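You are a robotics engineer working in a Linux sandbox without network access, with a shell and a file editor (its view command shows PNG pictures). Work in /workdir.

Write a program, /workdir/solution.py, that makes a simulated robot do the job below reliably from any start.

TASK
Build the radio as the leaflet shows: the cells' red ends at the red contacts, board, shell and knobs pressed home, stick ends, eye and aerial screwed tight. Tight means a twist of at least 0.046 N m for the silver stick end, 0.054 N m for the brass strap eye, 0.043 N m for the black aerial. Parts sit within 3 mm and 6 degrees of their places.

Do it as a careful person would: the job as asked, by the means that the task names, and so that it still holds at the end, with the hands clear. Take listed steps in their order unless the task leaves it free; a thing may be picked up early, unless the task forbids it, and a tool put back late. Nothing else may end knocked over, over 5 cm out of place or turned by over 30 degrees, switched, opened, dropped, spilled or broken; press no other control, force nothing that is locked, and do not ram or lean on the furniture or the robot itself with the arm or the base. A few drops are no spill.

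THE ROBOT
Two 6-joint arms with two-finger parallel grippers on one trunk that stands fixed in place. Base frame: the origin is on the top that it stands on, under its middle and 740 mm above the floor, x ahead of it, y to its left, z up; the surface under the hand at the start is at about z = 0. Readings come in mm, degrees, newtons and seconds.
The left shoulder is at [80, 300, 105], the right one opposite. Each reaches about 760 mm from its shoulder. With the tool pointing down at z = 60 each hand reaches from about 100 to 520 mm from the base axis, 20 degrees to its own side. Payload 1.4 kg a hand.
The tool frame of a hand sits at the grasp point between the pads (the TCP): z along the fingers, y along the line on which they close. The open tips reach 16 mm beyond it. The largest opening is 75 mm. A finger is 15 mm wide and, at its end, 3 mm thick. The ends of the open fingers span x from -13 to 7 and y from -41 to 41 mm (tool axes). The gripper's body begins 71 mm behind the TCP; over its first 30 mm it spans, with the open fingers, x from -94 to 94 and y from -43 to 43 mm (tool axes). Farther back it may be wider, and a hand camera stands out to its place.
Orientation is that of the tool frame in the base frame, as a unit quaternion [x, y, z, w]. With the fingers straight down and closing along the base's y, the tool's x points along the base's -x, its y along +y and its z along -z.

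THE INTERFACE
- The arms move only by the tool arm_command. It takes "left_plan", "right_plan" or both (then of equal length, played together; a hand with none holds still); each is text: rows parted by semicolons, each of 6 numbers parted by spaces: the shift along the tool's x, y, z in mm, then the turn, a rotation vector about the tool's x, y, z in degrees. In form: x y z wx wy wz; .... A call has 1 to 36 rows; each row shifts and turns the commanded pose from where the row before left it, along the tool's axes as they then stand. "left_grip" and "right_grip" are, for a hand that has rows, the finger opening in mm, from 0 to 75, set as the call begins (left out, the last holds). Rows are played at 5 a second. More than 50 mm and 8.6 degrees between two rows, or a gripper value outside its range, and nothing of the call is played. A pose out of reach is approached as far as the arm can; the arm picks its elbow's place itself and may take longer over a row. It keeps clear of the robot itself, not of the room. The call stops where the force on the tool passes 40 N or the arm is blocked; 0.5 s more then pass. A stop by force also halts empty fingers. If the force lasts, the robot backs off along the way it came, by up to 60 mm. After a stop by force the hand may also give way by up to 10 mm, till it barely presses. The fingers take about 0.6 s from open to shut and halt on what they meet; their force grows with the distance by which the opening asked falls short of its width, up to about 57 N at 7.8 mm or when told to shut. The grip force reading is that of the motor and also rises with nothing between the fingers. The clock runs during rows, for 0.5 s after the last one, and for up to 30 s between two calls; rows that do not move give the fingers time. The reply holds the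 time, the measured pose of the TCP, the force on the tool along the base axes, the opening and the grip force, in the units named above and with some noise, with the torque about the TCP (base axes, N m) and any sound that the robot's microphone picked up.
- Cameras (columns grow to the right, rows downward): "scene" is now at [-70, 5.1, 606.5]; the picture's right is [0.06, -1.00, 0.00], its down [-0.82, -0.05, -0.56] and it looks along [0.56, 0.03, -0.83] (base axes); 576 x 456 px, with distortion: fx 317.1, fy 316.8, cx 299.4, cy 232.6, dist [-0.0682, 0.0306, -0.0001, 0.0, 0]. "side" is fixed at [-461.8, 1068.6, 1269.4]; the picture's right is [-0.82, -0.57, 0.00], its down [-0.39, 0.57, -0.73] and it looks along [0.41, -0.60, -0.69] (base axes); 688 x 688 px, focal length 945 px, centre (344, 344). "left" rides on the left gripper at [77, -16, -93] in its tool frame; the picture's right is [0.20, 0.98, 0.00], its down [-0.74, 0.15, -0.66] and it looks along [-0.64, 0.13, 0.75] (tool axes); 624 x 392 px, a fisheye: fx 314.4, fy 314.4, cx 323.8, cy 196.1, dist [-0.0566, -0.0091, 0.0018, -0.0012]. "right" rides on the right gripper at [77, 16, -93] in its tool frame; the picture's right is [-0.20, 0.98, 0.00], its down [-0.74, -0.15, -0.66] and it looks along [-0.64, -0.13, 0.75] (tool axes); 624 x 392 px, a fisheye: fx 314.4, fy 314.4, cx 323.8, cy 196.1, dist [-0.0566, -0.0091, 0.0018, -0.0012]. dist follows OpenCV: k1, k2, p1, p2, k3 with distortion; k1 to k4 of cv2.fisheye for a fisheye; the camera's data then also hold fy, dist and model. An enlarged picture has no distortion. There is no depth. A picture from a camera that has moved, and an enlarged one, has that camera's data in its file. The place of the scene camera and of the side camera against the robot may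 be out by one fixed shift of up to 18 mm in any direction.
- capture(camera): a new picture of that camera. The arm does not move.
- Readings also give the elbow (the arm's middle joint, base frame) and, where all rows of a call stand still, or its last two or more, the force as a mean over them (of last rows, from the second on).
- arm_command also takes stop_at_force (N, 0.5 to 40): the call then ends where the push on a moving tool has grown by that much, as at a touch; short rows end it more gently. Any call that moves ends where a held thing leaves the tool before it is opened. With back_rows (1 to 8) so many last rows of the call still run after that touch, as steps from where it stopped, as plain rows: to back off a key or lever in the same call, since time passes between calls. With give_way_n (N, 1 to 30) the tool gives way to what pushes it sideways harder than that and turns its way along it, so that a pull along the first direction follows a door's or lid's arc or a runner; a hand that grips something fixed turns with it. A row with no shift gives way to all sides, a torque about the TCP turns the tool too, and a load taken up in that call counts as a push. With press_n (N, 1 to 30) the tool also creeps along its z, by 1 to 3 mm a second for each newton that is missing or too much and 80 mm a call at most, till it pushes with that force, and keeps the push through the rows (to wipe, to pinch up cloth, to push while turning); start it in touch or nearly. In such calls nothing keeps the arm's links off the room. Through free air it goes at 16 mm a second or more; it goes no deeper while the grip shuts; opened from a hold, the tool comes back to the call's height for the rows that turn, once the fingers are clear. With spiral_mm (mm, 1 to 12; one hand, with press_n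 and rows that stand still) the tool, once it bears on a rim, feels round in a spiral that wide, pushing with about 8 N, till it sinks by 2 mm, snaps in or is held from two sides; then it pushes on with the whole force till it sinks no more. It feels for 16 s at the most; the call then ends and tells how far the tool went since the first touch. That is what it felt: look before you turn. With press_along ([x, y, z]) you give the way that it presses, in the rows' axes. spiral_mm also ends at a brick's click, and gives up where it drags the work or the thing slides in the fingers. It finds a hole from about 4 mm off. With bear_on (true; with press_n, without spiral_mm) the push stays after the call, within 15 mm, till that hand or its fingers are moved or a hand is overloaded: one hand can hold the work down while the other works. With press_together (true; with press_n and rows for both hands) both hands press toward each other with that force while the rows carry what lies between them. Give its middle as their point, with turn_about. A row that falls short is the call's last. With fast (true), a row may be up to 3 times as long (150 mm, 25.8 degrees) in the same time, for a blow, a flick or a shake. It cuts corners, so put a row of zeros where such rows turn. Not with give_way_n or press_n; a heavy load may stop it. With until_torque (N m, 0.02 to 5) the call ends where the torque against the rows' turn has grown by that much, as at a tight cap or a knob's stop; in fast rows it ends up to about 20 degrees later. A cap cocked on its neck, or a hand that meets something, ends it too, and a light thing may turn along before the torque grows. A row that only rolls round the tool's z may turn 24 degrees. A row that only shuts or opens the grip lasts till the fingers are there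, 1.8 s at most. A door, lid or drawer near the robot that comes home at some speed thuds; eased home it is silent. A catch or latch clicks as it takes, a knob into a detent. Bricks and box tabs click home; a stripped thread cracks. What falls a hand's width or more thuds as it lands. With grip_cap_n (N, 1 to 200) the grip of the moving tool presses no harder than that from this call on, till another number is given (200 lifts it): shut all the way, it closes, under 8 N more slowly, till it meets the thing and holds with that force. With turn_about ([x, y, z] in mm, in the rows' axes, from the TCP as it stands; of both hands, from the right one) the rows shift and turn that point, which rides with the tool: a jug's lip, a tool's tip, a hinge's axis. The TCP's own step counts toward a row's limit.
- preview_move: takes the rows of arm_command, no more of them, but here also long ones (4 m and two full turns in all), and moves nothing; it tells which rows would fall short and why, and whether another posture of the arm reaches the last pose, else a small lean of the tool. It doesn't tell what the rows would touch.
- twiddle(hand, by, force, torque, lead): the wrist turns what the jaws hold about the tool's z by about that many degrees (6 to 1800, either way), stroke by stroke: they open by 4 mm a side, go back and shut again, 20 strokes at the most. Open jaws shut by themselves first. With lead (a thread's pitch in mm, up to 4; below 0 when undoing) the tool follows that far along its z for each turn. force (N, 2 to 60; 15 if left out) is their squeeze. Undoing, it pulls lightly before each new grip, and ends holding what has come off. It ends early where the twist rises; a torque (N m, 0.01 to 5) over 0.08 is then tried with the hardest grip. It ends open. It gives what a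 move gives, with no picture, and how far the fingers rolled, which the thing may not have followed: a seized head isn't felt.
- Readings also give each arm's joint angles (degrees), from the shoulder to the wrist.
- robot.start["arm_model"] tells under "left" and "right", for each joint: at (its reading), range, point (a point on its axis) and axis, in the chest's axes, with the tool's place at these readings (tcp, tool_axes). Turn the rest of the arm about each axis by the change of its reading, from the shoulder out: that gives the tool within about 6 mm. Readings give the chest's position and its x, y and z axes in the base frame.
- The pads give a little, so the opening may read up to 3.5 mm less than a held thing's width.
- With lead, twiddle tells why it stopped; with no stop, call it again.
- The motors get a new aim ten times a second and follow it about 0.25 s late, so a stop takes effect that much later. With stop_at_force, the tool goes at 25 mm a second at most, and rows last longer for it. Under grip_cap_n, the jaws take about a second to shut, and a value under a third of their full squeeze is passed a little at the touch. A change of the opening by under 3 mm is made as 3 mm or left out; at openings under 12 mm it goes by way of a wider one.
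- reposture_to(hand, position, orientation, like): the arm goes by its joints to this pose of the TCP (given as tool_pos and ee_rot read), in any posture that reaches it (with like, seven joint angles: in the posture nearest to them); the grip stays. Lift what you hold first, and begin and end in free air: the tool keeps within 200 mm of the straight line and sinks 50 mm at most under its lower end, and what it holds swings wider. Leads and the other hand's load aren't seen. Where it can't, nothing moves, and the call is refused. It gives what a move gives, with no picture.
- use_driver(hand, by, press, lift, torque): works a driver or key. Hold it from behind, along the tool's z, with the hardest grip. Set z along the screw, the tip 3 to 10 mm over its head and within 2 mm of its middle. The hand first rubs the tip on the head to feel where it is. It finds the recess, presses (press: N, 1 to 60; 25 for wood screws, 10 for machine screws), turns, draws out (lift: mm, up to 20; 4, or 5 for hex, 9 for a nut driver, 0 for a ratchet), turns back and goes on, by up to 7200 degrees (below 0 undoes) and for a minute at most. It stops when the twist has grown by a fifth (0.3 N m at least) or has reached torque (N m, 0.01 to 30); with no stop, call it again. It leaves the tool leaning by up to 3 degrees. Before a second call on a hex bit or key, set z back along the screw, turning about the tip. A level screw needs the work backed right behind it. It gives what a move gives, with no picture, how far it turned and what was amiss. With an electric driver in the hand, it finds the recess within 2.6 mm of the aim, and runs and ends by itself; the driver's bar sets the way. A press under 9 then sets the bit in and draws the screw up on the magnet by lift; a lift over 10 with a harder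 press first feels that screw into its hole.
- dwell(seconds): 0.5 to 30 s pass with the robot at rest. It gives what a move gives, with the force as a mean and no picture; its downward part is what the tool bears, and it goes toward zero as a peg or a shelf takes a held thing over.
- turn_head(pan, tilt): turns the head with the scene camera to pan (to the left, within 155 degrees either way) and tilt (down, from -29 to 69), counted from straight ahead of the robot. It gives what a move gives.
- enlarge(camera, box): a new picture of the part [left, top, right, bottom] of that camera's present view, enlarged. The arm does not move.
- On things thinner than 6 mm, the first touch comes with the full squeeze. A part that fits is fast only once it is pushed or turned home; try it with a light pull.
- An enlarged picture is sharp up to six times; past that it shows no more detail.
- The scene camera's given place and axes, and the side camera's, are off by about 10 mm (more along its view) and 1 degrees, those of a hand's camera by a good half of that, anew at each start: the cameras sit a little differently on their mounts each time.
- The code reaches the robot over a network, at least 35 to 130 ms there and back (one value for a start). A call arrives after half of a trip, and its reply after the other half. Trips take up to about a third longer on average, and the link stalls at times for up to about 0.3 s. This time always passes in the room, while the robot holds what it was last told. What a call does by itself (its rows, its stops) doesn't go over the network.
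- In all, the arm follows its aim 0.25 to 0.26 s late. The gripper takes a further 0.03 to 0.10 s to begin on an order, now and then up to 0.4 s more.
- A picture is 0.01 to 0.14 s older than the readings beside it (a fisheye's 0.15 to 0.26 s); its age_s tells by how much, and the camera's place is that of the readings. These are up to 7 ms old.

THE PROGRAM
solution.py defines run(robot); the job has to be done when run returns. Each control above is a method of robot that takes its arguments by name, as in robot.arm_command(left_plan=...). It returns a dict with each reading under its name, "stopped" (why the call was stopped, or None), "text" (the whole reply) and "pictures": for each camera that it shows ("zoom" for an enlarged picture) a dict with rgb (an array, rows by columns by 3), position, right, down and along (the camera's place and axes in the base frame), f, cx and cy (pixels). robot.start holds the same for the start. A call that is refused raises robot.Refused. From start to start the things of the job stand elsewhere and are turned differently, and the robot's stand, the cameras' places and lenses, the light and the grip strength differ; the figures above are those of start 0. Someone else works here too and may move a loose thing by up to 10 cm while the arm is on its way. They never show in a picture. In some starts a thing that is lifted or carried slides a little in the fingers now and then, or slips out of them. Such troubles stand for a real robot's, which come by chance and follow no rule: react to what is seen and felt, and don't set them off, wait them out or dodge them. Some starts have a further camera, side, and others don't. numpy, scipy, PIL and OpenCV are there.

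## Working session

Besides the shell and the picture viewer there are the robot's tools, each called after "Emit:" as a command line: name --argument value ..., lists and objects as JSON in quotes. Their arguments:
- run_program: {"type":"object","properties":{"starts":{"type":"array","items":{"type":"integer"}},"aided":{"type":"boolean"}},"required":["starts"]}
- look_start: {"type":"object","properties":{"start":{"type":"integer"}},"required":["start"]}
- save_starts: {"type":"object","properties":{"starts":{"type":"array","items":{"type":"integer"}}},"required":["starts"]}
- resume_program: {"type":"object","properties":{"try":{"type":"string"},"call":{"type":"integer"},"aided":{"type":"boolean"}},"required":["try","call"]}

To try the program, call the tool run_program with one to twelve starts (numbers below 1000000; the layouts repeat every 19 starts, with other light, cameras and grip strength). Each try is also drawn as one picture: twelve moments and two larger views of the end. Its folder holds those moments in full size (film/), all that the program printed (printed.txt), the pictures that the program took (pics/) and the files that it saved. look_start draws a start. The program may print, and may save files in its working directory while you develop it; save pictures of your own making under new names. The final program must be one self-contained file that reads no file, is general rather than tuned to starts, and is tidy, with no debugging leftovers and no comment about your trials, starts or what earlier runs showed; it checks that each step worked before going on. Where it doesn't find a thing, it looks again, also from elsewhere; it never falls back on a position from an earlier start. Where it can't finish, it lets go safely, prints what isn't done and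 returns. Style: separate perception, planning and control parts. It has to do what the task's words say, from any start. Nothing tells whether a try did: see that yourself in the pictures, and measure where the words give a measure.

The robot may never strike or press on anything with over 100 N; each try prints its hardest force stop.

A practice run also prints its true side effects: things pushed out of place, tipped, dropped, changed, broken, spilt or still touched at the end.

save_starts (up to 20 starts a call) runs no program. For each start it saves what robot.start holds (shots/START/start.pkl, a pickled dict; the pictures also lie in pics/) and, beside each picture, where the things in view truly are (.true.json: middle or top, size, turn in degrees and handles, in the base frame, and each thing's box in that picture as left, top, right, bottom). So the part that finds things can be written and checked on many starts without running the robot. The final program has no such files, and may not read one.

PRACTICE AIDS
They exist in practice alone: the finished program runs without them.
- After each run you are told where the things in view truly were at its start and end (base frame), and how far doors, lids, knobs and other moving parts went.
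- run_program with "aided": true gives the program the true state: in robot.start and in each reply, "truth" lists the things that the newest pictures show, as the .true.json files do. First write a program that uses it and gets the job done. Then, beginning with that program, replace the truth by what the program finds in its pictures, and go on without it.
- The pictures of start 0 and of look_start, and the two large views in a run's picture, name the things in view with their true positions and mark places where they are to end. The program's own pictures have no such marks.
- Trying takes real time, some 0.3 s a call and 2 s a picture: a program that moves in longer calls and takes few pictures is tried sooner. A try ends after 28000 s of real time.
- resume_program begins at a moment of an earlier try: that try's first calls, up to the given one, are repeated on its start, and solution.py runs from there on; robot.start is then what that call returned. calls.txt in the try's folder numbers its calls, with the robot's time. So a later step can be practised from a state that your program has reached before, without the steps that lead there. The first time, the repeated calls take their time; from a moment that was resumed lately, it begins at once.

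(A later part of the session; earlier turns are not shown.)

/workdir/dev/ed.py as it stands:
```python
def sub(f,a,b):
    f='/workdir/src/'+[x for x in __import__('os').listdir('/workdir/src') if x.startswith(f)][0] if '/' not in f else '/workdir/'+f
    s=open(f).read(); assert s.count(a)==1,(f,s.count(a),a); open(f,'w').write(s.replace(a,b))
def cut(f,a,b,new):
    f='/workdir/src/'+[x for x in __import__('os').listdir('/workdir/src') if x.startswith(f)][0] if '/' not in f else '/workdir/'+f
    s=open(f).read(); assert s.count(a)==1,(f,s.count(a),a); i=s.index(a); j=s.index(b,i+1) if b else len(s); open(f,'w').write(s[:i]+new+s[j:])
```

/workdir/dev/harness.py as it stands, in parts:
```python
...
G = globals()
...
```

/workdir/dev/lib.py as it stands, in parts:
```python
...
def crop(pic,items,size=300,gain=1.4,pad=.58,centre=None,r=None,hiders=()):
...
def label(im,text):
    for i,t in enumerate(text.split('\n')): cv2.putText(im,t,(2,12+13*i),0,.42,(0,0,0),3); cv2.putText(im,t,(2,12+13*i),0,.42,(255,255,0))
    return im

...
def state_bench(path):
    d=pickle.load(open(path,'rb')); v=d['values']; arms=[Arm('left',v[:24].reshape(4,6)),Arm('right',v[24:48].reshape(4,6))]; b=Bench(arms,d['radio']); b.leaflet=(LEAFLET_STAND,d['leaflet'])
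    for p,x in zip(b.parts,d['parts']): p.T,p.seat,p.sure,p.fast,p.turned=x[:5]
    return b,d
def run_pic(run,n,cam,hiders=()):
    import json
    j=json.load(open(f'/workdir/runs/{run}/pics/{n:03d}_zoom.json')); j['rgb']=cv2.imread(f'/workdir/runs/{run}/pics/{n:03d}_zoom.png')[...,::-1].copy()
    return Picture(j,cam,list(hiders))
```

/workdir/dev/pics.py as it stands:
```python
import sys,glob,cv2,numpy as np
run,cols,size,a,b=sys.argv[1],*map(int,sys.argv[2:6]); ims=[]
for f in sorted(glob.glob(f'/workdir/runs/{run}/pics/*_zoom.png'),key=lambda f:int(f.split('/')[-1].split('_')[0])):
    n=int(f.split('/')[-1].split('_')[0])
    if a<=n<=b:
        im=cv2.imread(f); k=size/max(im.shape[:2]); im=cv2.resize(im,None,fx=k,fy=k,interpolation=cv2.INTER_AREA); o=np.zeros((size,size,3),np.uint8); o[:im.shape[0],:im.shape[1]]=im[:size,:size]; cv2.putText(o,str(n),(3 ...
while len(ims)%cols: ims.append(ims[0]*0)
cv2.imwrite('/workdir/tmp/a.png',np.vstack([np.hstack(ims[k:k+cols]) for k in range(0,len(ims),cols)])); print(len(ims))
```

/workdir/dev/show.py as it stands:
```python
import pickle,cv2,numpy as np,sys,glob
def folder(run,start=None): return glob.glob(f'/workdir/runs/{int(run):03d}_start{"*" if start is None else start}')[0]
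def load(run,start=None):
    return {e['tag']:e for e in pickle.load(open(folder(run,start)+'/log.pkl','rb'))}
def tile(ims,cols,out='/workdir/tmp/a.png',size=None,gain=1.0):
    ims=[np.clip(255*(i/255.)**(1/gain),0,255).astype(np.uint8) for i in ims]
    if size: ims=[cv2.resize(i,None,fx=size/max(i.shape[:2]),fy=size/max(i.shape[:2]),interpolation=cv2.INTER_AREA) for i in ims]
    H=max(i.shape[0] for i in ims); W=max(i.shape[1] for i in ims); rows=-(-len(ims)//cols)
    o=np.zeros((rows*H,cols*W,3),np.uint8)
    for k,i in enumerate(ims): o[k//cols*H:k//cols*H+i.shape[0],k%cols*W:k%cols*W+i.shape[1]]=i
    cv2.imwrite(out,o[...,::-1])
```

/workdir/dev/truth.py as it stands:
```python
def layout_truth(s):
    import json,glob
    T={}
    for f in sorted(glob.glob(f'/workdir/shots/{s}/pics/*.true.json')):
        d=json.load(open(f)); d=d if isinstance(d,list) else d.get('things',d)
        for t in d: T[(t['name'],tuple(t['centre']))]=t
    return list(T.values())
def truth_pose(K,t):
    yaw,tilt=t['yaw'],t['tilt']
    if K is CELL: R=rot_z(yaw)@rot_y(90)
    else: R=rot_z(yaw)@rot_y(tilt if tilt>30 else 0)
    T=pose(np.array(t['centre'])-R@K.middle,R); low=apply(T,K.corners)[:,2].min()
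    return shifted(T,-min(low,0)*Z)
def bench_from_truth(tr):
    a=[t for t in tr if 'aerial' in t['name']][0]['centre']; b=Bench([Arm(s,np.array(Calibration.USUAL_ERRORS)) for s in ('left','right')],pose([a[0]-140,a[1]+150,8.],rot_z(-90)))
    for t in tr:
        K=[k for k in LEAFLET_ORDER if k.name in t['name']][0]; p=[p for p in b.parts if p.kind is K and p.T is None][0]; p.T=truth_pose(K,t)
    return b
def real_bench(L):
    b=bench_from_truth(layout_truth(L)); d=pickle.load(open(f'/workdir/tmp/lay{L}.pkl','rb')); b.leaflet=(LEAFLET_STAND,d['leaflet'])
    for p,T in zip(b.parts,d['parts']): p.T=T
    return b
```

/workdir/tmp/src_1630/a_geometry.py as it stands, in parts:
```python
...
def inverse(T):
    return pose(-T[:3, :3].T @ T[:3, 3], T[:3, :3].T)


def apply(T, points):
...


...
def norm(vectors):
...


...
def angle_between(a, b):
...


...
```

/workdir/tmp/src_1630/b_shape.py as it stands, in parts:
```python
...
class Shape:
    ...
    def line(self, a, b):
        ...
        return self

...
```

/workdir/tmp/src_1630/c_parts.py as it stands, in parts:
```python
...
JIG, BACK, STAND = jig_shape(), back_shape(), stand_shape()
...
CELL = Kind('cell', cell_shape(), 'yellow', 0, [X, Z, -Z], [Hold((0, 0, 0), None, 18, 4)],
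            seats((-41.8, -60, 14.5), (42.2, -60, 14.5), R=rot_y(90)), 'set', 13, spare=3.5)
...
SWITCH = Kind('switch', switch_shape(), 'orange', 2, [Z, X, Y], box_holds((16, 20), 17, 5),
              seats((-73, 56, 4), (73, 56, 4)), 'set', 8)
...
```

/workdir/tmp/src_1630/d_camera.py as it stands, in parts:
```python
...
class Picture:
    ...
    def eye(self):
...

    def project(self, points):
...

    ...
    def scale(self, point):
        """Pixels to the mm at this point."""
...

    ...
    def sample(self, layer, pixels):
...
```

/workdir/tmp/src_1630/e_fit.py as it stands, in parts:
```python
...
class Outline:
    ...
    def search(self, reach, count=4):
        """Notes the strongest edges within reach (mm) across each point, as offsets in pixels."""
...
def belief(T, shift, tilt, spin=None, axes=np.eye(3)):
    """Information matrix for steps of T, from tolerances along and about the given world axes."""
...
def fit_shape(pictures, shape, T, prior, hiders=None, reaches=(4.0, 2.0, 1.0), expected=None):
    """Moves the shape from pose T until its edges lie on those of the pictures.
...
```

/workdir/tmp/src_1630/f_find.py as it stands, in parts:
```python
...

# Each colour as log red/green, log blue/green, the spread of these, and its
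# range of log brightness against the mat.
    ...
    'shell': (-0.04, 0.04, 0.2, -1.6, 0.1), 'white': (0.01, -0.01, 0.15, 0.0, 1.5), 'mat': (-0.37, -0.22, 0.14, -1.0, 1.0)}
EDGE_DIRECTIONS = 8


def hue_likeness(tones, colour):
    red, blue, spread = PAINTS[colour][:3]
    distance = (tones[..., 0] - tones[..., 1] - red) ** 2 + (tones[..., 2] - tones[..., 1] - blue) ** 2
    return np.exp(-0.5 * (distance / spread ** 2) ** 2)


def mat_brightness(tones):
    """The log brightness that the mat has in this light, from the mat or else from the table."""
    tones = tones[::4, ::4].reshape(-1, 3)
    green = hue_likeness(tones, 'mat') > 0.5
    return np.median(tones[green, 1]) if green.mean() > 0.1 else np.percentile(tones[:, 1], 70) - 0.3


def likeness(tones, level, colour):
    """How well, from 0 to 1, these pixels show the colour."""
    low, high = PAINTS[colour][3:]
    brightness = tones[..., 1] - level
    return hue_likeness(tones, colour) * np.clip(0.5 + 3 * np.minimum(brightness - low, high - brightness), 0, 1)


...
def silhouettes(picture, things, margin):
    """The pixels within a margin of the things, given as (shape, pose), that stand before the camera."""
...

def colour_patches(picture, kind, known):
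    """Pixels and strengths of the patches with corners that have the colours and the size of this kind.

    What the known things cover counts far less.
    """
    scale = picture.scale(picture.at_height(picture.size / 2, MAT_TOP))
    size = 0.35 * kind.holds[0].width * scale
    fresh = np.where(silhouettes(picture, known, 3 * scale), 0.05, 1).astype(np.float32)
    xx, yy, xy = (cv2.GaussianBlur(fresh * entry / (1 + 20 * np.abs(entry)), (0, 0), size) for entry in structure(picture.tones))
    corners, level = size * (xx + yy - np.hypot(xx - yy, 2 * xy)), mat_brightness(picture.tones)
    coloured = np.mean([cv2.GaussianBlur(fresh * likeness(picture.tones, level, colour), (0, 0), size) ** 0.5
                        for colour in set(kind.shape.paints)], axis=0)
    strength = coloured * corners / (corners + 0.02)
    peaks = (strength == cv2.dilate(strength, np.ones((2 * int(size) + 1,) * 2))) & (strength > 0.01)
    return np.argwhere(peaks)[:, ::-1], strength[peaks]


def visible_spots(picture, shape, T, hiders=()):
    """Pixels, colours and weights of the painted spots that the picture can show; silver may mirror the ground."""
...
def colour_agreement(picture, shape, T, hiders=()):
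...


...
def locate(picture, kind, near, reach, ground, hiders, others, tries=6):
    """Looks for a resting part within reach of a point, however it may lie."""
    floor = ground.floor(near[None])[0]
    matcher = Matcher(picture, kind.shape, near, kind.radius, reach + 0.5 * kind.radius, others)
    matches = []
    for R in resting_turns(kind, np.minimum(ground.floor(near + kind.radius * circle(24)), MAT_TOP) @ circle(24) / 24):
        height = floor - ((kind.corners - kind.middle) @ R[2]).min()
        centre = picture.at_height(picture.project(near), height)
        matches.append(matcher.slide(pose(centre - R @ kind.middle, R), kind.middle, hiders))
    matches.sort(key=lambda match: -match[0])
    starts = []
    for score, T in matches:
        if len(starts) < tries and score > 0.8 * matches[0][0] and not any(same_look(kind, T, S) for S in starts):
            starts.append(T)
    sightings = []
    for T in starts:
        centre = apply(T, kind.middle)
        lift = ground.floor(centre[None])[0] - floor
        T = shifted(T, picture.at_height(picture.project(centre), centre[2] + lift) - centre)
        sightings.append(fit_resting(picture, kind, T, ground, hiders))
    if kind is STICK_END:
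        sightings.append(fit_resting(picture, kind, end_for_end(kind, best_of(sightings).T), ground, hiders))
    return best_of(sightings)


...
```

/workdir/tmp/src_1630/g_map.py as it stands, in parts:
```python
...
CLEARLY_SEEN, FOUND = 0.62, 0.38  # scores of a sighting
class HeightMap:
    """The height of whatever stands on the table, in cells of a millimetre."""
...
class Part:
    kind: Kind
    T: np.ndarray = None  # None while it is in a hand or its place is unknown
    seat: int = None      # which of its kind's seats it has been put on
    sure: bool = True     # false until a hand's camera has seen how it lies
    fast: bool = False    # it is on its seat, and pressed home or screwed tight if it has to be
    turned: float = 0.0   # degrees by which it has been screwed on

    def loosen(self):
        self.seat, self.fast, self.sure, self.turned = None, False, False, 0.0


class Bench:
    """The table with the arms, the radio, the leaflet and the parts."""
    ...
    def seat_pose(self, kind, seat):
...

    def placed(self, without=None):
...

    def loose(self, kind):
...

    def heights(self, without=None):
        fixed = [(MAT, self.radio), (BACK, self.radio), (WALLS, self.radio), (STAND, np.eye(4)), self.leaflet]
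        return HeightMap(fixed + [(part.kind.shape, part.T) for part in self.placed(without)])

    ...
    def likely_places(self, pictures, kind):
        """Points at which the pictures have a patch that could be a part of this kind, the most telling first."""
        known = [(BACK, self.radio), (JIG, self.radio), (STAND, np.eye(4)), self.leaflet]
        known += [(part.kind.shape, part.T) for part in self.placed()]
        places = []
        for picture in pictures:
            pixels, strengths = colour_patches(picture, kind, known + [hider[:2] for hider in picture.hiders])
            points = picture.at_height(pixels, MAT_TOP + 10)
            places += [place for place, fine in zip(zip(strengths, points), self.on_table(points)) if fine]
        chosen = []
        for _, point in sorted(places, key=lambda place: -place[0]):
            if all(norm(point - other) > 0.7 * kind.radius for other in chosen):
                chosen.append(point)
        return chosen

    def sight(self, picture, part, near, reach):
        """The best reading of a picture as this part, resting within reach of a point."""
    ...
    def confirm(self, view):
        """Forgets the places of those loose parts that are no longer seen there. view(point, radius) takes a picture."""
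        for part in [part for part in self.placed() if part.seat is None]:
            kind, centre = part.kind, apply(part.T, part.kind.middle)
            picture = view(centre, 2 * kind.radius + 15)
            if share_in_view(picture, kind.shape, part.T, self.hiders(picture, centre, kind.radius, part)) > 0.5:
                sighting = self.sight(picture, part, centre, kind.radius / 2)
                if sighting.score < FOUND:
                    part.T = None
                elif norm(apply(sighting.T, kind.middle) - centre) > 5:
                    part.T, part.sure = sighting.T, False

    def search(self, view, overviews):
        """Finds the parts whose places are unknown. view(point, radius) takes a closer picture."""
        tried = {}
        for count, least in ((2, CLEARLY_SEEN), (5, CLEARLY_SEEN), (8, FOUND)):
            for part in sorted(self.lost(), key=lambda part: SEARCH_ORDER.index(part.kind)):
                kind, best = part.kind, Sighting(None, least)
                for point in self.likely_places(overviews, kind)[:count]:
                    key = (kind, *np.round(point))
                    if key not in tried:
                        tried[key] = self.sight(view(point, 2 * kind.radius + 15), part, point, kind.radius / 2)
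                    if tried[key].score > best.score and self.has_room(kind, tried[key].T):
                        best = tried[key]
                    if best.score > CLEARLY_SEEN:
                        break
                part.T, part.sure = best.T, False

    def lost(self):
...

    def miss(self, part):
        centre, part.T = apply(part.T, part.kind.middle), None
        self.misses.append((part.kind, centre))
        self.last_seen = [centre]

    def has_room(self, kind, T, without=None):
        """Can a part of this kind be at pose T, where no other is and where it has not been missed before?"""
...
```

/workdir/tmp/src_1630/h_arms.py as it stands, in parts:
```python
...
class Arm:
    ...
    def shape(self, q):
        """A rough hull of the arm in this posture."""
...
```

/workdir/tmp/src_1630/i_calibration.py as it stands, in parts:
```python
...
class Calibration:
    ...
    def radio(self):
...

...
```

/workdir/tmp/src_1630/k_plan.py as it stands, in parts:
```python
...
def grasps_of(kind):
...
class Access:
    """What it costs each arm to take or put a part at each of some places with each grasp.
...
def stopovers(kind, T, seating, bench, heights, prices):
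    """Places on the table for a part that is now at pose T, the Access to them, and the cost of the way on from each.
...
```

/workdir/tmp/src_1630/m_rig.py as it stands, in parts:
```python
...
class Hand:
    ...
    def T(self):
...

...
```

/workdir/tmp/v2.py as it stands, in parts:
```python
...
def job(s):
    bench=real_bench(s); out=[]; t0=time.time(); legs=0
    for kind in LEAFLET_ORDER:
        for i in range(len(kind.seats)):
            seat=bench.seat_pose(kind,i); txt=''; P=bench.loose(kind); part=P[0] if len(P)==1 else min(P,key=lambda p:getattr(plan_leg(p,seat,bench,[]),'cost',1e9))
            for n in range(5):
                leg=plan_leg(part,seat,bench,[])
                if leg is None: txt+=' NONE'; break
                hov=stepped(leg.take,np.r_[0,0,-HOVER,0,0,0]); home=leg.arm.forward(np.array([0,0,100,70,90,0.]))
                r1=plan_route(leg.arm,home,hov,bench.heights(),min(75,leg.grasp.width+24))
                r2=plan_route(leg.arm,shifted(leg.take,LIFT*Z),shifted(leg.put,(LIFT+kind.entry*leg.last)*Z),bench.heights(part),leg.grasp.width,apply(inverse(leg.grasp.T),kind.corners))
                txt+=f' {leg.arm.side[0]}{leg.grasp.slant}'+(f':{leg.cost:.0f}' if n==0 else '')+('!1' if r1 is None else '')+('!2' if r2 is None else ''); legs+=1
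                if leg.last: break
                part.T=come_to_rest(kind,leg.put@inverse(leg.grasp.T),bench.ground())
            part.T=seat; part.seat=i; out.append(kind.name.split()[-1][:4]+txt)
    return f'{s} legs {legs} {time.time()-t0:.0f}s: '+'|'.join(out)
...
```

View /workdir/tmp/a.png

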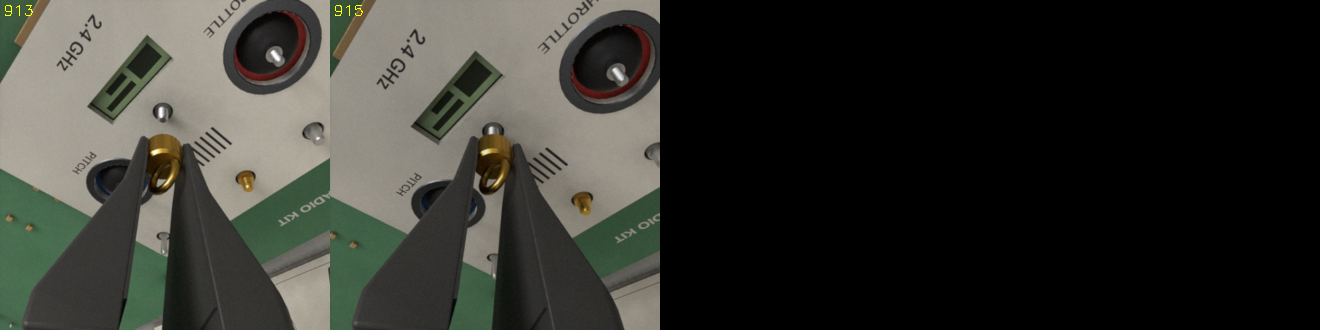

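```bash
cd /workdir && export PYTHONPATH=$PYTHONPATH:/workdir/dev && python - <<'E'
import json,glob
out=[]
for f in glob.glob('runs/023_start77/pics/*_zoom.json'):
    n=int(f.split('/')[-1].split('_')[0]); j=json.load(open(f))
    if 960<n<1040: out.append((n,int(j['position'][2])))
print([o[0] for o in sorted(out) if o[1]>550])
E
```

```text
[969, 970, 971, 972, 973, 974, 975, 976, 977, 978, 979, 980, 981, 982, 983, 984, 985, 986, 987, 988, 989, 990, 991, 992, 993, 994, 995, 996, 997, 998, 999]
```

```bash
cd /workdir && export PYTHONPATH=$PYTHONPATH:/workdir/dev && python dev/pics.py 023_start77 3 400 969 974
```

```text
6
```

View /workdir/tmp/a.png

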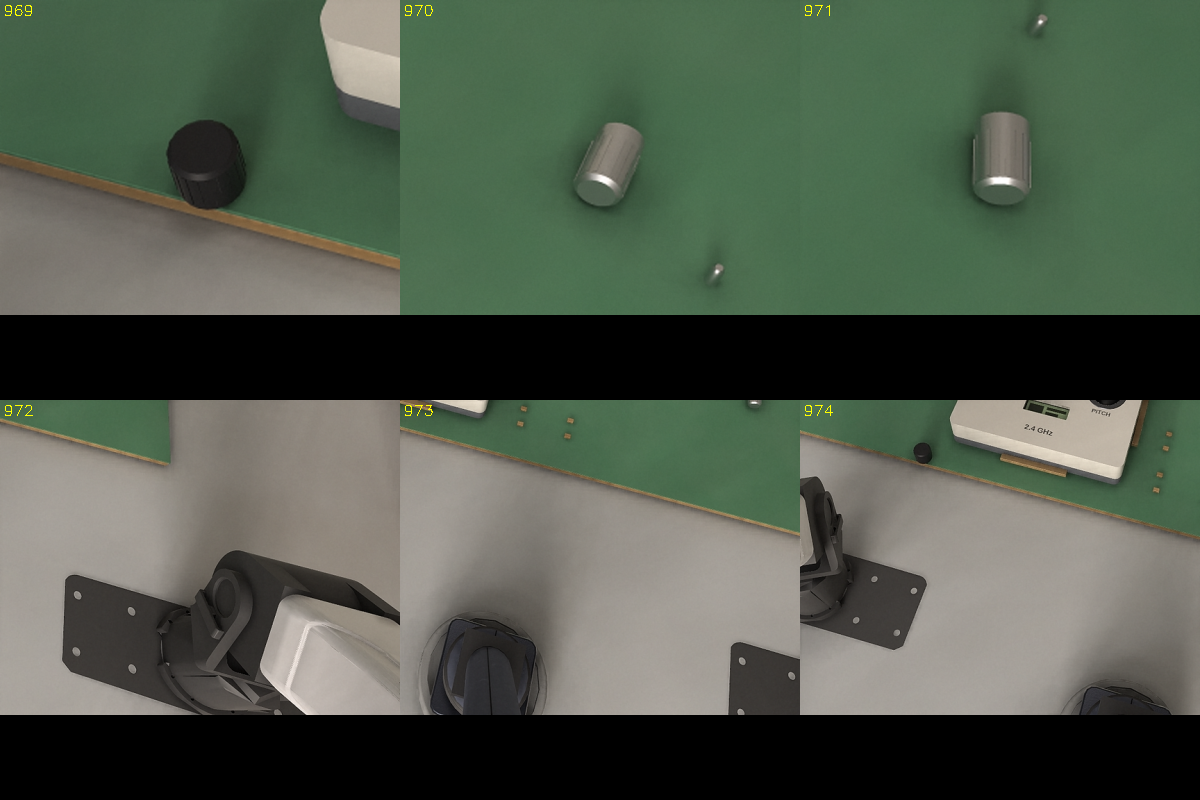

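```bash
cd /workdir && grep -n "found \[" runs/023_start*/trace.txt | sed -E 's/found.*LOST/LOST/' | grep -v "LOST \[\]" | cut -c1-150 | head -30; grep "found \[" runs/023_start77/trace.txt | head -1 | cut -c1-900
```

```text
runs/023_start77/trace.txt:58:[ 122  141.4]  LOST ['aerial']
runs/023_start77/trace.txt:1156:[ 752  988.8]   LOST ['aerial']
runs/023_start77/trace.txt:1434:[ 940 1293.4]   LOST ['aerial']
runs/023_start78/trace.txt:58:[ 121  117.5]  LOST ['switch']
runs/023_start78/trace.txt:790:[ 526  680.9]  LOST ['switch']
runs/023_start87/trace.txt:57:[ 115  115.6]  LOST ['switch']
runs/023_start87/trace.txt:878:[ 588  704.2]   LOST ['switch']
runs/023_start87/trace.txt:1026:[ 695  819.8]  LOST ['switch']
runs/023_start87/trace.txt:1029:[ 697  843.2]  LOST ['switch']
runs/023_start87/trace.txt:1031:[ 702  845.4]  LOST ['switch']
runs/023_start89/trace.txt:828:[ 552  750.0]   LOST ['switch']
runs/023_start89/trace.txt:872:[ 610  831.5]   LOST ['switch', 'switch']
runs/023_start89/trace.txt:875:[ 634  831.5]  LOST ['switch', 'switch']
[ 122  141.4]  found [('main board', [328.0, -112.0, 15.0]), ('cell', [173.0, 29.0, 11.0]), ('cell', [318.0, -12.0, 17.0]), ('radio module', [249.0, -280.0, 29.0]), ('display', [225.0, -38.0, 22.0]), ('red gimbal', [485.0, 265.0, 32.0]), ('blue gimbal', [396.0, -276.0, 32.0]), ('switch', [377.0, -115.0, 32.0]), ('switch', [365.0, -177.0, 33.0]), ('front shell', [274.0, 447.0, 21.0]), ('strap eye', [397.0, 259.0, 16.0]), ('knob', [299.0, 280.0, 16.0]), ('knob', [231.0, 250.0, 16.0]), ('stick end', [422.0, -142.0, 14.0]), ('stick end', [353.0, -214.0, 14.0])] LOST ['aerial']
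```

```bash
cd /workdir && cat tmp/w4.py; cat tmp/s6.py; cat tmp/v2_b.txt
```

```text
exec(open('/workdir/dev/lib.py').read())
b,d=state_bench('runs/023_start89/state/0610.pkl')
part=b.lost()[0]; print([p.kind.name for p in b.lost()])
ims=[]
for n in (658,659,683,684):
    pic=run_pic('023_start89',n,d['cam']); near=pic.at_height(pic.size/2,18)
    s=b.sight(pic,part,near,14); print(n,near,s.score,apply(s.T,SWITCH.middle),s.T[2,:3],b.has_room(SWITCH,s.T))
    f=fit_shape([pic],SWITCH.shape,s.T,belief(s.T,.01,.01),[[]],(1,)); print(f.support,colour_agreement(pic,SWITCH.shape,s.T),mat_brightness(pic.tones)); px,c,w=visible_spots(pic,SWITCH.shape,s.T); t=pic.sample(pic.tones,px); print(np.c_[t[:,0]-t[:,1],t[:,2]-t[:,1],t[:,1]-mat_brightness(pic.tones)][::3])
    ims.append(crop(pic,[(SWITCH.shape,s.T)],400))
cv2.imwrite('tmp/a.png',np.hstack(ims)[...,::-1])
exec(open('/workdir/dev/lib.py').read())
exec(open('/workdir/dev/truth.py').read())
import time
from multiprocessing import Pool
from show import folder
def job(a):
    run,s=a; t0=time.time(); old,pics=scene_log(run,s); tr=layout_truth(s%19); true=bench_from_truth(tr); M=true.radio@inverse(old.radio); out=[]; ims=[]
    L=pickle.load(open(folder(run,s)+'/log.pkl','rb')); e=L['pics'][L['n']-1]; d=pickle.load(open(glob.glob(folder(run,s)+'/state/*')[0],'rb'))
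    p=Picture(dict(rgb=cv2.imdecode(e['jpg'],1),f=e['f'],cx=e['centre'][0],cy=e['centre'][1]),d['cam']); guess=old.radio@LEAFLET_PLACE@pose(20*Y); f=find_leaflet(p,guess)
    out.append(f'leaf {f.support:.2f} {step_between(guess,f.T).round()}')
    b=Bench(old.arms,old.radio); b.leaflet=(LEAFLET_STAND,f.T); n=[0]
    def view(p,r): n[0]+=1; return max(pics,key=lambda q:(min(np.r_[q.project(p),q.size-q.project(p)].min()/q.scale(p),.75*r),q.scale(p)))
    b.search(view,pics[:10 if run==21 else 15])
    for part in b.parts:
        k=part.kind
        if part.T is None: out.append(k.name+' MISSING'); continue
        c=apply(part.T,k.middle); t=min([t for t in tr if k.name in t['name']],key=lambda t:norm(apply(M,c)-t['centre'])); d=apply(M,c)-t['centre']
        tilt=angle_between(part.T[:3,2],Z); bad=norm(d)>3.5 or (k is not CELL and abs(tilt-t['tilt'])>12)
        if bad: out.append(f'{k.name} {d.round()} {tilt:.0f}/{t["tilt"]}'); ims.append(label(crop(view(c,30),[(k.shape,part.T)],200,centre=c,r=k.radius*1.5+5),f'{s} {k.name}\n{norm(d):.0f} {tilt:.0f}/{t["tilt"]}'))
    pickle.dump(dict(M=M,leaflet=M@f.T,parts=[None if p.T is None else M@p.T for p in b.parts]),open(f'tmp/lay{s%19}.pkl','wb'))
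    return f'{s} '+' | '.join(out)+f' {n} {time.time()-t0:.0f}s',ims
if __name__=='__main__':
    I=[]
    for r,ims in Pool(2).imap(job,[(21 if int(a)<67 else 22,int(a)) for a in sys.argv[1:]]): print(r,flush=True); I+=ims
    if I: tile(I,8)
multiprocessing.pool.RemoteTraceback: 
"""
Traceback (most recent call last):
  File "/workdir/tmp/v2.py", line 11, in job
    leg=plan_leg(part,seat,bench,[])
  File "/workdir/src/k_plan.py", line 272, in plan_leg
    _, puts, onward = stopovers(kind, part.T, goal.costs[0], bench, heights, prices)
                      ~~~~~~~~~^^^^^^^^^^^^^^^^^^^^^^^^^^^^^^^^^^^^^^^^^^^^^^^^^^^^^
  File "/workdir/src/k_plan.py", line 245, in stopovers
    raise Setback(f'there is no free place for the {kind.name}')
Setback: there is no free place for the front shell
"""

The above exception was the direct cause of the following exception:

Traceback (most recent call last):
  File "/workdir/tmp/v2.py", line 21, in <module>
    for r in Pool(2).imap(job,[int(a) for a in sys.argv[1:]] or range(19)): print(r,flush=True)
             ~~~~~~~~~~~~^^^^^^^^^^^^^^^^^^^^^^^^^^^^^^^^^^^^^^^^^^^^^^^^^
Setback: there is no free place for the front shell
```

```bash
cd /workdir && export PYTHONPATH=$PYTHONPATH:/workdir/dev OMP_NUM_THREADS=1 OPENBLAS_NUM_THREADS=1 && cat >> dev/lib.py <<'E'
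def survey_pics(run):
    """the bench after the first survey of a run, and that survey's pictures"""
    import json
    b,d=state_bench(sorted(glob.glob(f'/workdir/runs/{run}/state/*.pkl'))[0]); ns=sorted(int(f.split('/')[-1].split('_')[0]) for f in glob.glob(f'/workdir/runs/{run}/pics/*_zoom.json'))
    sc=[json.load(open(f'/workdir/runs/{run}/pics/{n:03d}_zoom.json'))['position'][2]>520 for n in ns[:140]]; runs_=[list(g) for k,g in itertools.groupby(zip(ns,sc),key=lambda x:x[1]) if k]
    qs=[np.array([-20,-35,95,45,90,100.]),np.array([0,-35,95,45,90,100.])]
    return b,d,[run_pic(run,n,d['cam'],[(a.shape(q),np.eye(4),0.) for a,q in zip(b.arms,qs)]) for n,_ in runs_[1]]
E
cat > tmp/x3.py <<'E'
exec(open('/workdir/dev/lib.py').read())
ims=[]
for s in (77,78,87):
    run=f'023_start{s}'; b,d,pics=survey_pics(run); part=b.lost()[0]; K=part.kind
    tr=pickle.load(open(sorted(glob.glob(f'runs/{run}/keep/*.pkl'))[0],'rb'))['truth']; M=inverse(d['to_true'])
    cs=[apply(M,t['centre']) for t in tr if K.name in t['name']]; c=max(cs,key=lambda c:min([norm(c-apply(p.T,K.middle)) for p in b.loose(K)]+[999]))
    pl=b.likely_places(pics[:15],K); print(s,K.name,len(pics),c,[(k,p.round()) for k,p in enumerate(pl) if norm((p-c)[:2])<70][:4])
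    def view(p,r): return max(pics,key=lambda q:(min(np.r_[q.project(p),q.size-q.project(p)].min()/q.scale(p),.75*r),q.scale(p)))
    pic=view(c,2*K.radius+15)
    for p in [p for p in pl if norm((p-c)[:2])<70][:2]+[c]:
        sg=b.sight(pic,part,p,K.radius/2); f=fit_shape([pic],K.shape,sg.T,belief(sg.T,.01,.01),[[]],(1,)); print('   ',round(sg.score,2),apply(sg.T,K.middle)-c,round(f.support,2),round(colour_agreement(pic,K.shape,sg.T),2),b.has_room(K,sg.T))
        ims.append(crop(pic,[(K.shape,sg.T)],300,centre=c,r=K.radius*1.5+15))
tile(ims,4)
E
python tmp/x3.py 2>&1 | head -30
```

```text
77 aerial 57 [473.28 -11.63  48.  ] [(10, array([468., -12.,  18.])), (11, array([513.,  -8.,  18.])), (26, array([540., -18.,  18.]))]
    0.8 [ 0.88 -0.14 -0.58] 0.84 0.94 True
    0.79 [ 0.75 -0.13 -0.45] 0.84 0.93 True
    0.8 [ 0.91 -0.14 -0.6 ] 0.84 0.94 True
78 switch 56 [161.43 -35.42  32.  ] [(0, array([163., -39.,  18.]))]
    0.31 [ 0.21 -0.22 -0.31] 0.73 0.17 True
    0.31 [ 0.2  -0.22 -0.31] 0.73 0.17 True
87 switch 51 [ 462.29 -208.69   32.  ] [(0, array([ 477., -210.,   18.])), (1, array([ 453., -209.,   18.]))]
    0.3 [-0.45 -0.03  0.47] 0.82 0.08 True
    0.3 [-0.38 -0.06  0.4 ] 0.83 0.08 True
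    0.3 [-0.39 -0.06  0.41] 0.82 0.08 True
```

```bash
cd /workdir && export PYTHONPATH=$PYTHONPATH:/workdir/dev OMP_NUM_THREADS=1 OPENBLAS_NUM_THREADS=1 && cat > tmp/x4.py <<'E'
exec(open('/workdir/dev/lib.py').read())
ims=[]; rows=[]
for s in (77,78,80,84,87,89,91,92):
    run=f'023_start{s}'; b,d,pics=survey_pics(run)
    def view(p,r): return max(pics,key=lambda q:(min(np.r_[q.project(p),q.size-q.project(p)].min()/q.scale(p),.75*r),q.scale(p)))
    if b.lost():
        part=b.lost()[0]; K=part.kind
        tr=pickle.load(open(sorted(glob.glob(f'runs/{run}/keep/*.pkl'))[0],'rb'))['truth']; M=inverse(d['to_true'])
        cs=[apply(M,t['centre']) for t in tr if K.name in t['name']]; c=max(cs,key=lambda c:min([norm(c-apply(p.T,K.middle)) for p in b.loose(K)]+[999]))
        if s==77: print([p.round().tolist() for p in b.likely_places(pics[:15],K)[:11]], b.radio[:3,3])
        part.T=b.sight(view(c,2*K.radius+15),part,c,K.radius/2).T
    t=pics[7].tones[::4,::4].reshape(-1,3); g=t[hue_likeness(t,'mat')>.5]; out=[f'{s} mat {np.median(g[:,0]-g[:,1]):.2f} {np.median(g[:,2]-g[:,1]):.2f}']
    for part in b.placed():
        K=part.kind; c=apply(part.T,K.middle); pic=view(c,2*K.radius+15); px,col,w=visible_spots(pic,K.shape,part.T); t=pic.sample(pic.tones,px); lev=mat_brightness(pic.tones)
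        if K is SWITCH: out.append(f'sw {np.percentile(t[:,0]-t[:,1],(20,80))} {np.percentile(t[:,2]-t[:,1],(20,80))} {np.median(t[:,1])-lev:.2f} {colour_agreement(pic,K.shape,part.T):.2f}'); ims.append(label(crop(pic,[],150,centre=c,r=35,gain=1),str(s)))
    print(*out)
tile(ims,8)
E
python tmp/x4.py 2>&1 | head -30
```

```text
[[137.0, 302.0, 18.0], [121.0, -296.0, 18.0], [155.0, 325.0, 18.0], [104.0, -272.0, 18.0], [58.0, 25.0, 18.0], [157.0, -322.0, 18.0], [54.0, -37.0, 18.0], [103.0, -202.0, 18.0], [62.0, -5.0, 18.0], [106.0, 278.0, 18.0], [468.0, -12.0, 18.0]] [333.5  138.57   8.  ]
77 mat -0.32 -0.28 sw [0.61 0.63] [-1.15 -1.01] -0.23 0.66 sw [0.62 0.64] [-1.23 -1.07] -0.13 0.40
78 mat -0.39 -0.22 sw [0.47 0.56] [-0.92 -0.82] -0.48 0.96 sw [0.42 0.51] [-0.63 -0.52] -0.38 0.17
80 mat -0.34 -0.27 sw [0.59 0.61] [-1.13 -0.98] -0.18 0.72 sw [0.57 0.62] [-1.11 -0.76] -0.22 0.74
84 mat -0.34 -0.29 sw [0.57 0.6 ] [-0.92 -0.76] -0.12 0.96 sw [0.6  0.62] [-1.2  -1.02] -0.19 0.46
87 mat -0.31 -0.33 sw [0.6  0.64] [-1.23 -1.09] -0.34 0.40 sw [0.63 0.66] [-1.33 -1.16] -0.28 0.08
89 mat -0.38 -0.23 sw [0.42 0.57] [-1.   -0.63] -0.41 0.69 sw [0.55 0.58] [-1.01 -0.73] -0.31 0.90
91 mat -0.31 -0.33 sw [0.58 0.6 ] [-0.84 -0.78] 0.02 0.98 sw [0.6  0.63] [-1.13 -1.04] -0.23 0.57
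92 mat -0.34 -0.23 sw [0.51 0.6 ] [-0.94 -0.87] -0.57 0.99 sw [0.47 0.61] [-1.01 -0.7 ] -0.50 0.80
```

```bash
cd /workdir && export PYTHONPATH=$PYTHONPATH:/workdir/dev OMP_NUM_THREADS=1 OPENBLAS_NUM_THREADS=1 && python - <<'E'
from ed import *
# colours
cut('f_','# Each colour as log red/green','EDGE_DIRECTIONS = 8','''# Each colour as log red/green, log blue/green, the spread of these, its range of log brightness
# against the mat, and the factor by which gloss and exposure may change its saturation.
PAINTS = {
    'red': (1.02, -0.11, 0.26, -1.7, 1.0, 1.4), 'orange': (0.57, -0.92, 0.2, -1.2, 1.0, 1.45),
    'yellow': (0.16, -1.0, 0.21, -0.6, 1.5, 1.4), 'brass': (0.15, -0.79, 0.24, -1.0, 1.2, 1.3),
    'blue': (-0.66, 0.45, 0.24, -1.1, 1.0, 1.3), 'purple': (0.48, 0.71, 0.24, -1.5, 1.0, 1.4),
    'green': (-0.72, -0.38, 0.18, -1.2, 0.0, 1.1), 'screen': (-0.13, -0.21, 0.18, -0.1, 1.5, 1.0),
    'black': (-0.04, 0.00, 0.30, -4.0, -0.55, 1.0), 'silver': (-0.03, -0.02, 0.19, -0.75, 1.5, 1.0),
    'shell': (-0.04, 0.04, 0.2, -1.6, 0.1, 1.0), 'white': (0.01, -0.01, 0.15, 0.0, 1.5, 1.0),
    'mat': (-0.35, -0.26, 0.14, -1.0, 1.0, 1.0)}
''')
cut('f_','def hue_likeness','def mat_brightness','''def hue_likeness(tones, colour):
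    red, blue, spread, _, _, leeway = PAINTS[colour]
    u, v = tones[..., 0] - tones[..., 1], tones[..., 2] - tones[..., 1]
    saturation = np.clip((u * red + v * blue) / (red ** 2 + blue ** 2), 1 / leeway, leeway)
    distance = (u - saturation * red) ** 2 + (v - saturation * blue) ** 2
    return np.exp(-0.5 * (distance / spread ** 2) ** 2)


''')
sub('f_',"low, high = PAINTS[colour][3:]","low, high = PAINTS[colour][3:5]")
sub('f_',"score > 0.8 * matches[0][0]","score >= 0.8 * matches[0][0]")
# ghosts, more candidates
sub('g_',"""    turned: float = 0.0   # degrees by which it has been screwed on
""","""    turned: float = 0.0   # degrees by which it has been screwed on
    last_T: np.ndarray = None  # where it was lost from sight; that place is kept clear until it is found

    def lose(self):
        self.T, self.last_T = None, self.T
""")
sub('g_',"""        return HeightMap(fixed + [(part.kind.shape, part.T) for part in self.placed(without)])""",
"""        unseen = [(part.kind.shape, part.last_T) for part in self.parts if part.last_T is not None]
        return HeightMap(fixed + unseen + [(part.kind.shape, part.T) for part in self.placed(without)])""")
sub('g_',"""                if sighting.score < FOUND:
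                    part.T = None""","""                if sighting.score < FOUND:
                    part.lose()""")
sub('g_',"((2, CLEARLY_SEEN), (5, CLEARLY_SEEN), (8, FOUND))","((2, CLEARLY_SEEN), (5, CLEARLY_SEEN), (14, FOUND))")
sub('g_',"""                part.T, part.sure = best.T, False
""","""                if best.T is not None:
                    part.T, part.last_T, part.sure = best.T, None, False
""")
sub('g_',"""        centre, part.T = apply(part.T, part.kind.middle), None
""","""        centre = apply(part.T, part.kind.middle)
        part.lose()
""")
sub('g_',"""        known = [(BACK, self.radio), (JIG, self.radio), (STAND, np.eye(4)), self.leaflet]
        known += [(part.kind.shape, part.T) for part in self.placed()]
        places = []
        for picture in pictures:
            pixels, strengths = colour_patches(picture, kind, known + [hider[:2] for hider in picture.hiders])
""","""        known = [(BACK, self.radio), (JIG, self.radio), self.leaflet] + [(part.kind.shape, part.T) for part in self.placed()]
        places = []
        for picture in pictures:
            pixels, strengths = colour_patches(picture, kind, known, [(STAND, np.eye(4))] + [h[:2] for h in picture.hiders])
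""")
sub('f_',"def colour_patches(picture, kind, known):","def colour_patches(picture, kind, known, robot):")
sub('f_',"What the known things cover counts far less.","What the known things and the robot cover counts far less.")
sub('f_',"""    fresh = np.where(silhouettes(picture, known, 3 * scale), 0.05, 1).astype(np.float32)
""","""    fresh = np.where(silhouettes(picture, known, 3 * scale), 0.05, 1).astype(np.float32)
    fresh *= np.where(silhouettes(picture, robot, 3 * scale), 0.02, np.where(silhouettes(picture, robot, 16 * scale), 0.3, 1))
""")
E
cat > tmp/x5.py <<'E'
exec(open('/workdir/dev/lib.py').read())
from multiprocessing import Pool
import time
def job(run):
    t0=time.time(); old,d,pics=survey_pics(run); M=d['to_true']
    tr=pickle.load(open(sorted(glob.glob(f'runs/{run}/keep/*.pkl'))[0],'rb'))['truth']
    b=Bench(old.arms,old.radio); b.leaflet=old.leaflet; n=[0]; out=[]
    def view(p,r): n[0]+=1; return max(pics,key=lambda q:(min(np.r_[q.project(p),q.size-q.project(p)].min()/q.scale(p),.75*r),q.scale(p)))
    b.search(view,pics[:15])
    for part in b.parts:
        k=part.kind
        if part.T is None: out.append(k.name+' MISSING'); continue
        c=apply(part.T,k.middle); t=min([t for t in tr if k.name in t['name']],key=lambda t:norm(apply(M,c)-t['centre'])); e=apply(M,c)-t['centre']
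        tilt=angle_between(part.T[:3,2],Z); bad=norm(e)>3.5 or (k is not CELL and abs(tilt-t['tilt'])>12)
        if bad: out.append(f'{k.name} {e.round()} {tilt:.0f}/{t["tilt"]}')
    return f'{run} '+' | '.join(out)+f' {n} {time.time()-t0:.0f}s'
for r in Pool(2).imap(job,[r.split('/')[-1] for r in sorted(glob.glob('runs/'+sys.argv[1]+'_*'))]): print(r,flush=True)
E
python tmp/x5.py 023 2>&1 | tail -20
```

```text
023_start77  [20] 49s
023_start78  [40] 103s
023_start80  [19] 49s
023_start84  [19] 52s
023_start87  [33] 65s
023_start89  [18] 50s
023_start91  [43] 93s
023_start92  [20] 49s
```

```bash
cd /workdir && export PYTHONPATH=$PYTHONPATH:/workdir/dev OMP_NUM_THREADS=1 OPENBLAS_NUM_THREADS=1 && python - <<'E'
from ed import *
sub('k_',"""    _, puts, onward = stopovers(kind, part.T, goal.costs[0], bench, heights, prices)
    totals =""","""    try:
        _, puts, onward = stopovers(kind, part.T, goal.costs[0], bench, heights, prices)
    except Setback:
        return best
    totals =""")
E
time python tmp/v2.py 11 12 13 14 15 16 17 18 2>&1 | tail -12
```

```text
11 legs 24 38s: boar l0:4|cell l90:2|cell l90:2|modu r0:18 l0|disp l15:12|gimb l15:11|gimb r15:15|swit l15:11|swit r0:18 l0|shel l0:1|eye l72:46 l52 l0|knob l0:1|knob l0:3|end r90:48 l52 l0|end r90:51 l52 l0|aeri l0:11
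12 legs 22 32s: boar l15:20 l0|cell l90:2|cell l90:5|modu l0:3|disp r0:3|gimb r15:14|gimb r0:4|swit r0:19 l0|swit r108:42 l52 l0|shel NONE|eye l45:29 l0|knob l0:1|knob NONE|end r0:22 l0|end r90:49 r52 l0|aeri l15:18
13 legs 26 44s: boar r0:21 l0|cell l90:3|cell l90:3|modu r0:18 l0|disp l15:11|gimb l15:11|gimb r15:11|swit r0:18 l0|swit r90:41 l45 l0|shel l0:1|eye l90:43 r45 l0|knob l0:1|knob l0:4|end r52:33 l0|end r90:48 l52 l0|aeri l15:18
14 legs 25 49s: boar r0:19 l0|cell l90:2|cell l90:3|modu r0:21 l0|disp l0:3|gimb l0:5|gimb r15:11|swit r0:18 l0|swit r108:42 l52 l0|shel l0:1|eye l52:29 l0|knob l0:1|knob l0:4|end l52:32 l0|end r90:48 l52 l0|aeri l15:18
15 legs 23 28s: boar r0:19 l0|cell l90:2|cell l90:9|modu l30:23 l0|disp r0:17 l0|gimb l0:5|gimb r15:11|swit l0:4|swit l0:4|shel l0:4|eye l90:43 l45 l0|knob l0:1|knob l0:3|end r52:33 l0|end r52:37 l0|aeri l0:10
16 legs 19 23s: boar l0:5|cell l90:2|cell l90:2|modu r0:19 l0|disp r15:13|gimb NONE|gimb r15:12|swit r0:18 l0|swit r15:11|shel l0:1|eye l45:30 l0|knob l0:1|knob NONE|end l52:32 l0|end r52:37 l0|aeri l15:18
17 legs 22 21s: boar r0:19 l0|cell l90:2|cell l90:3|modu r0:18 l0|disp r15:12|gimb l0:5|gimb r15:11|swit l15:11|swit r15:11|shel l0:16 l0|eye l0:6|knob l0:2|knob l0:4|end r52:32 l0|end r135:58 r52 l0|aeri l15:18
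18 legs 21 24s: boar r0:18 l0|cell l90:2|cell r90:2|modu r15:9|disp r0:3|gimb l0:4|gimb r0:4|swit l0:8|swit NONE|shel l0:16 l0|eye l108:46 l52 l0|knob l0:2|knob l90:43 l45 l0|end r52:33 l0|end NONE|aeri l15:18
real	2m14.610s
user	3m46.653s
sys	0m27.216s
```

```bash
cd /workdir && export PYTHONPATH=$PYTHONPATH:/workdir/dev OMP_NUM_THREADS=1 OPENBLAS_NUM_THREADS=1 && mkdir -p tmp/fail && python - <<'E'
s=open('tmp/v2.py').read()
s=s.replace("if leg is None: txt+=' NONE'; break","if leg is None: txt+=' NONE'; pickle.dump(dict(L=s,parts=[(p.T,p.seat) for p in bench.parts],k=bench.parts.index(part),i=i),open(f'tmp/fail/{s}_{kind.name.split()[-1]}{i}.pkl','wb')); break")
open('tmp/v2.py','w').write(s)
E
time python tmp/v2.py 3 5 6 7 9 12 16 18 2>&1 | cut -c1-260 | tail -12; ls tmp/fail
```

```text
3 legs 23 42s: boar l0:11|cell l90:2|cell l90:2|modu l15:9|disp l0:17 l0|gimb l0:7|gimb r15:11|swit l0:4|swit r108:48 l45 l0|shel l0:5|eye l45:34 l0|knob l0:1|knob l72:43 r45 l0|end r90:47 l52 l0|end NONE|aeri l0:10
5 legs 21 21s: boar r0:9|cell l90:2|cell r90:2|modu r15:9|disp r0:3|gimb l0:7|gimb l30:24 l0|swit r0:19 l0|swit r0:9|shel l0:1|eye l45:28 l0|knob l0:1|knob l108:50 l45 l0|end r52:33 l0|end NONE|aeri l15:18
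6 legs 15 13s: boar l0:4|cell l90:2|cell NONE|modu l0:4|disp r0:3|gimb l0:5|gimb r0:4|swit r0:19 l0|swit r0:8|shel l0:1|eye l0:6|knob l0:1|knob NONE|end r52:39 l0|end NONE|aeri l15:18
7 legs 25 30s: boar r0:18 l0|cell NONE|cell r90:18 l90|modu r15:11|disp r0:3|gimb l0:5|gimb r0:4|swit r0:22 l0|swit l52:34 r0|shel l0:1|eye l90:44 l45 l0|knob l0:2|knob l0:13|end r52:39 l0|end r90:50 r52 r0|aeri r0:27 l0
9 legs 23 28s: boar r0:18 l0|cell l90:2|cell l90:2|modu r0:18 l0|disp r0:17 l0|gimb l15:12|gimb r15:14|swit r0:18 l0|swit r0:18 l0|shel l0:1|eye l90:44 r45 l0|knob l0:1|knob l0:3|end r52:37 l0|end NONE|aeri l0:11
12 legs 22 32s: boar l15:20 l0|cell l90:2|cell l90:5|modu l0:3|disp r0:3|gimb r15:14|gimb r0:4|swit r0:19 l0|swit r108:42 l52 l0|shel NONE|eye l45:29 l0|knob l0:1|knob NONE|end r0:22 l0|end r90:49 r52 l0|aeri l15:18
16 legs 19 18s: boar l0:5|cell l90:2|cell l90:2|modu r0:19 l0|disp r15:13|gimb NONE|gimb r15:12|swit r0:18 l0|swit r15:11|shel l0:1|eye l45:30 l0|knob l0:1|knob NONE|end l52:32 l0|end r52:37 l0|aeri l15:18
18 legs 21 18s: boar r0:18 l0|cell l90:2|cell r90:2|modu r15:9|disp r0:3|gimb l0:4|gimb r0:4|swit l0:8|swit NONE|shel l0:16 l0|eye l108:46 l52 l0|knob l0:2|knob l90:43 l45 l0|end r52:33 l0|end NONE|aeri l15:18
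12_knob1.pkl
12_shell0.pkl
16_gimbal0.pkl
16_knob1.pkl
18_end1.pkl
18_switch1.pkl
3_end1.pkl
5_end1.pkl
6_cell1.pkl
6_end1.pkl
6_knob1.pkl
7_cell0.pkl
9_end1.pkl
real	1m46.760s
user	2m57.837s
sys	0m21.453s
```

```bash
cd /workdir && export PYTHONPATH=$PYTHONPATH:/workdir/dev OMP_NUM_THREADS=1 OPENBLAS_NUM_THREADS=1 && cat >> dev/lib.py <<'E'
def fail_case(name):
    exec(open('/workdir/dev/truth.py').read(),globals())
    d=pickle.load(open(f'/workdir/tmp/fail/{name}.pkl','rb')); b=real_bench(d['L'])
    for p,(T,s) in zip(b.parts,d['parts']): p.T,p.seat=T,s
    part=b.parts[d['k']]; return b,part,b.seat_pose(part.kind,d['i'])
def map_image(b,part,half=170,size=300):
    h=b.heights().heights; c=apply(part.T,part.kind.middle); im=cv2.applyColorMap(np.clip(h*2.5,0,255).astype(np.uint8),cv2.COLORMAP_TURBO)[...,::-1].copy()
    o=(c[:2]-HeightMap.ORIGIN).astype(int); a=(apply(part.T,part.kind.middle+30*Z)[:2]-HeightMap.ORIGIN).astype(int); cv2.line(im,tuple(o[::-1].tolist()),tuple(a[::-1].tolist()),(255,255,255),2)
    im=cv2.getRectSubPix(im,(2*half,2*half),(float(o[1]),float(o[0])))[::-1,::-1]; return cv2.resize(im,(size,size))
E
cat > tmp/x6.py <<'E'
exec(open('/workdir/dev/lib.py').read())
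ims=[]
for f in sorted(glob.glob('tmp/fail/*.pkl')):
    name=f.split('/')[-1][:-4]; b,part,seat=fail_case(name); K=part.kind; H=b.heights(part)
    src=Access(b.arms,K,[part.T],H,'take'); goal=Access(b.arms,K,[seat],H,'seat'); G=grasps_of(K)
    print(name,apply(part.T,K.middle).round(),'axis',part.T[:3,2].round(2),'take',[sorted({G[g].slant for g in np.flatnonzero(c<np.inf)}) for c in src.costs[0]],'seat',[sorted({G[g].slant for g in np.flatnonzero(c<np.inf)}) for c in goal.costs[0]])
    ims.append(label(map_image(b,part),name))
tile(ims,5)
E
python tmp/x6.py 2>&1 | head -30
```

```text
12_knob1 [132. 269.   8.] axis [-1.    0.04  0.  ] take [[], []] seat [[0], [0]]
12_shell0 [267. 447.  21.] axis [-0.  0.  1.] take [[0, 15, 30], []] seat [[0], []]
16_gimbal0 [505.  10.  31.] axis [ 0.04 -0.01  1.  ] take [[], []] seat [[0, 15], []]
16_knob1 [196. 242.   8.] axis [ 0.   -0.01  1.  ] take [[], []] seat [[0], []]
18_end1 [ 326. -229.   14.] axis [ 0.92 -0.4   0.01] take [[], []] seat [[0], [0]]
18_switch1 [ 125. -289.   10.] axis [-0.97 -0.25  0.  ] take [[], []] seat [[0, 15], [0, 15]]
3_end1 [ 304. -244.    6.] axis [ 0.77  0.64 -0.  ] take [[], []] seat [[0], []]
5_end1 [ 342. -230.   14.] axis [-0.86 -0.51  0.  ] take [[], []] seat [[0], [0]]
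6_cell1 [ 64. -15.   9.] axis [-0.16  0.99 -0.  ] take [[], []] seat [[90, 108], [72, 90]]
6_end1 [ 318. -205.   14.] axis [0.98 0.2  0.01] take [[], []] seat [[0], [0]]
6_knob1 [136. 255.   8.] axis [-1.    0.07  0.  ] take [[], []] seat [[0], [0]]
7_cell0 [ 250. -110.   17.] axis [-0. -1. -0.] take [[], []] seat [[72, 90, 108], [72]]
9_end1 [ 329. -245.    6.] axis [ 1.   -0.01  0.  ] take [[], []] seat [[0], []]
```

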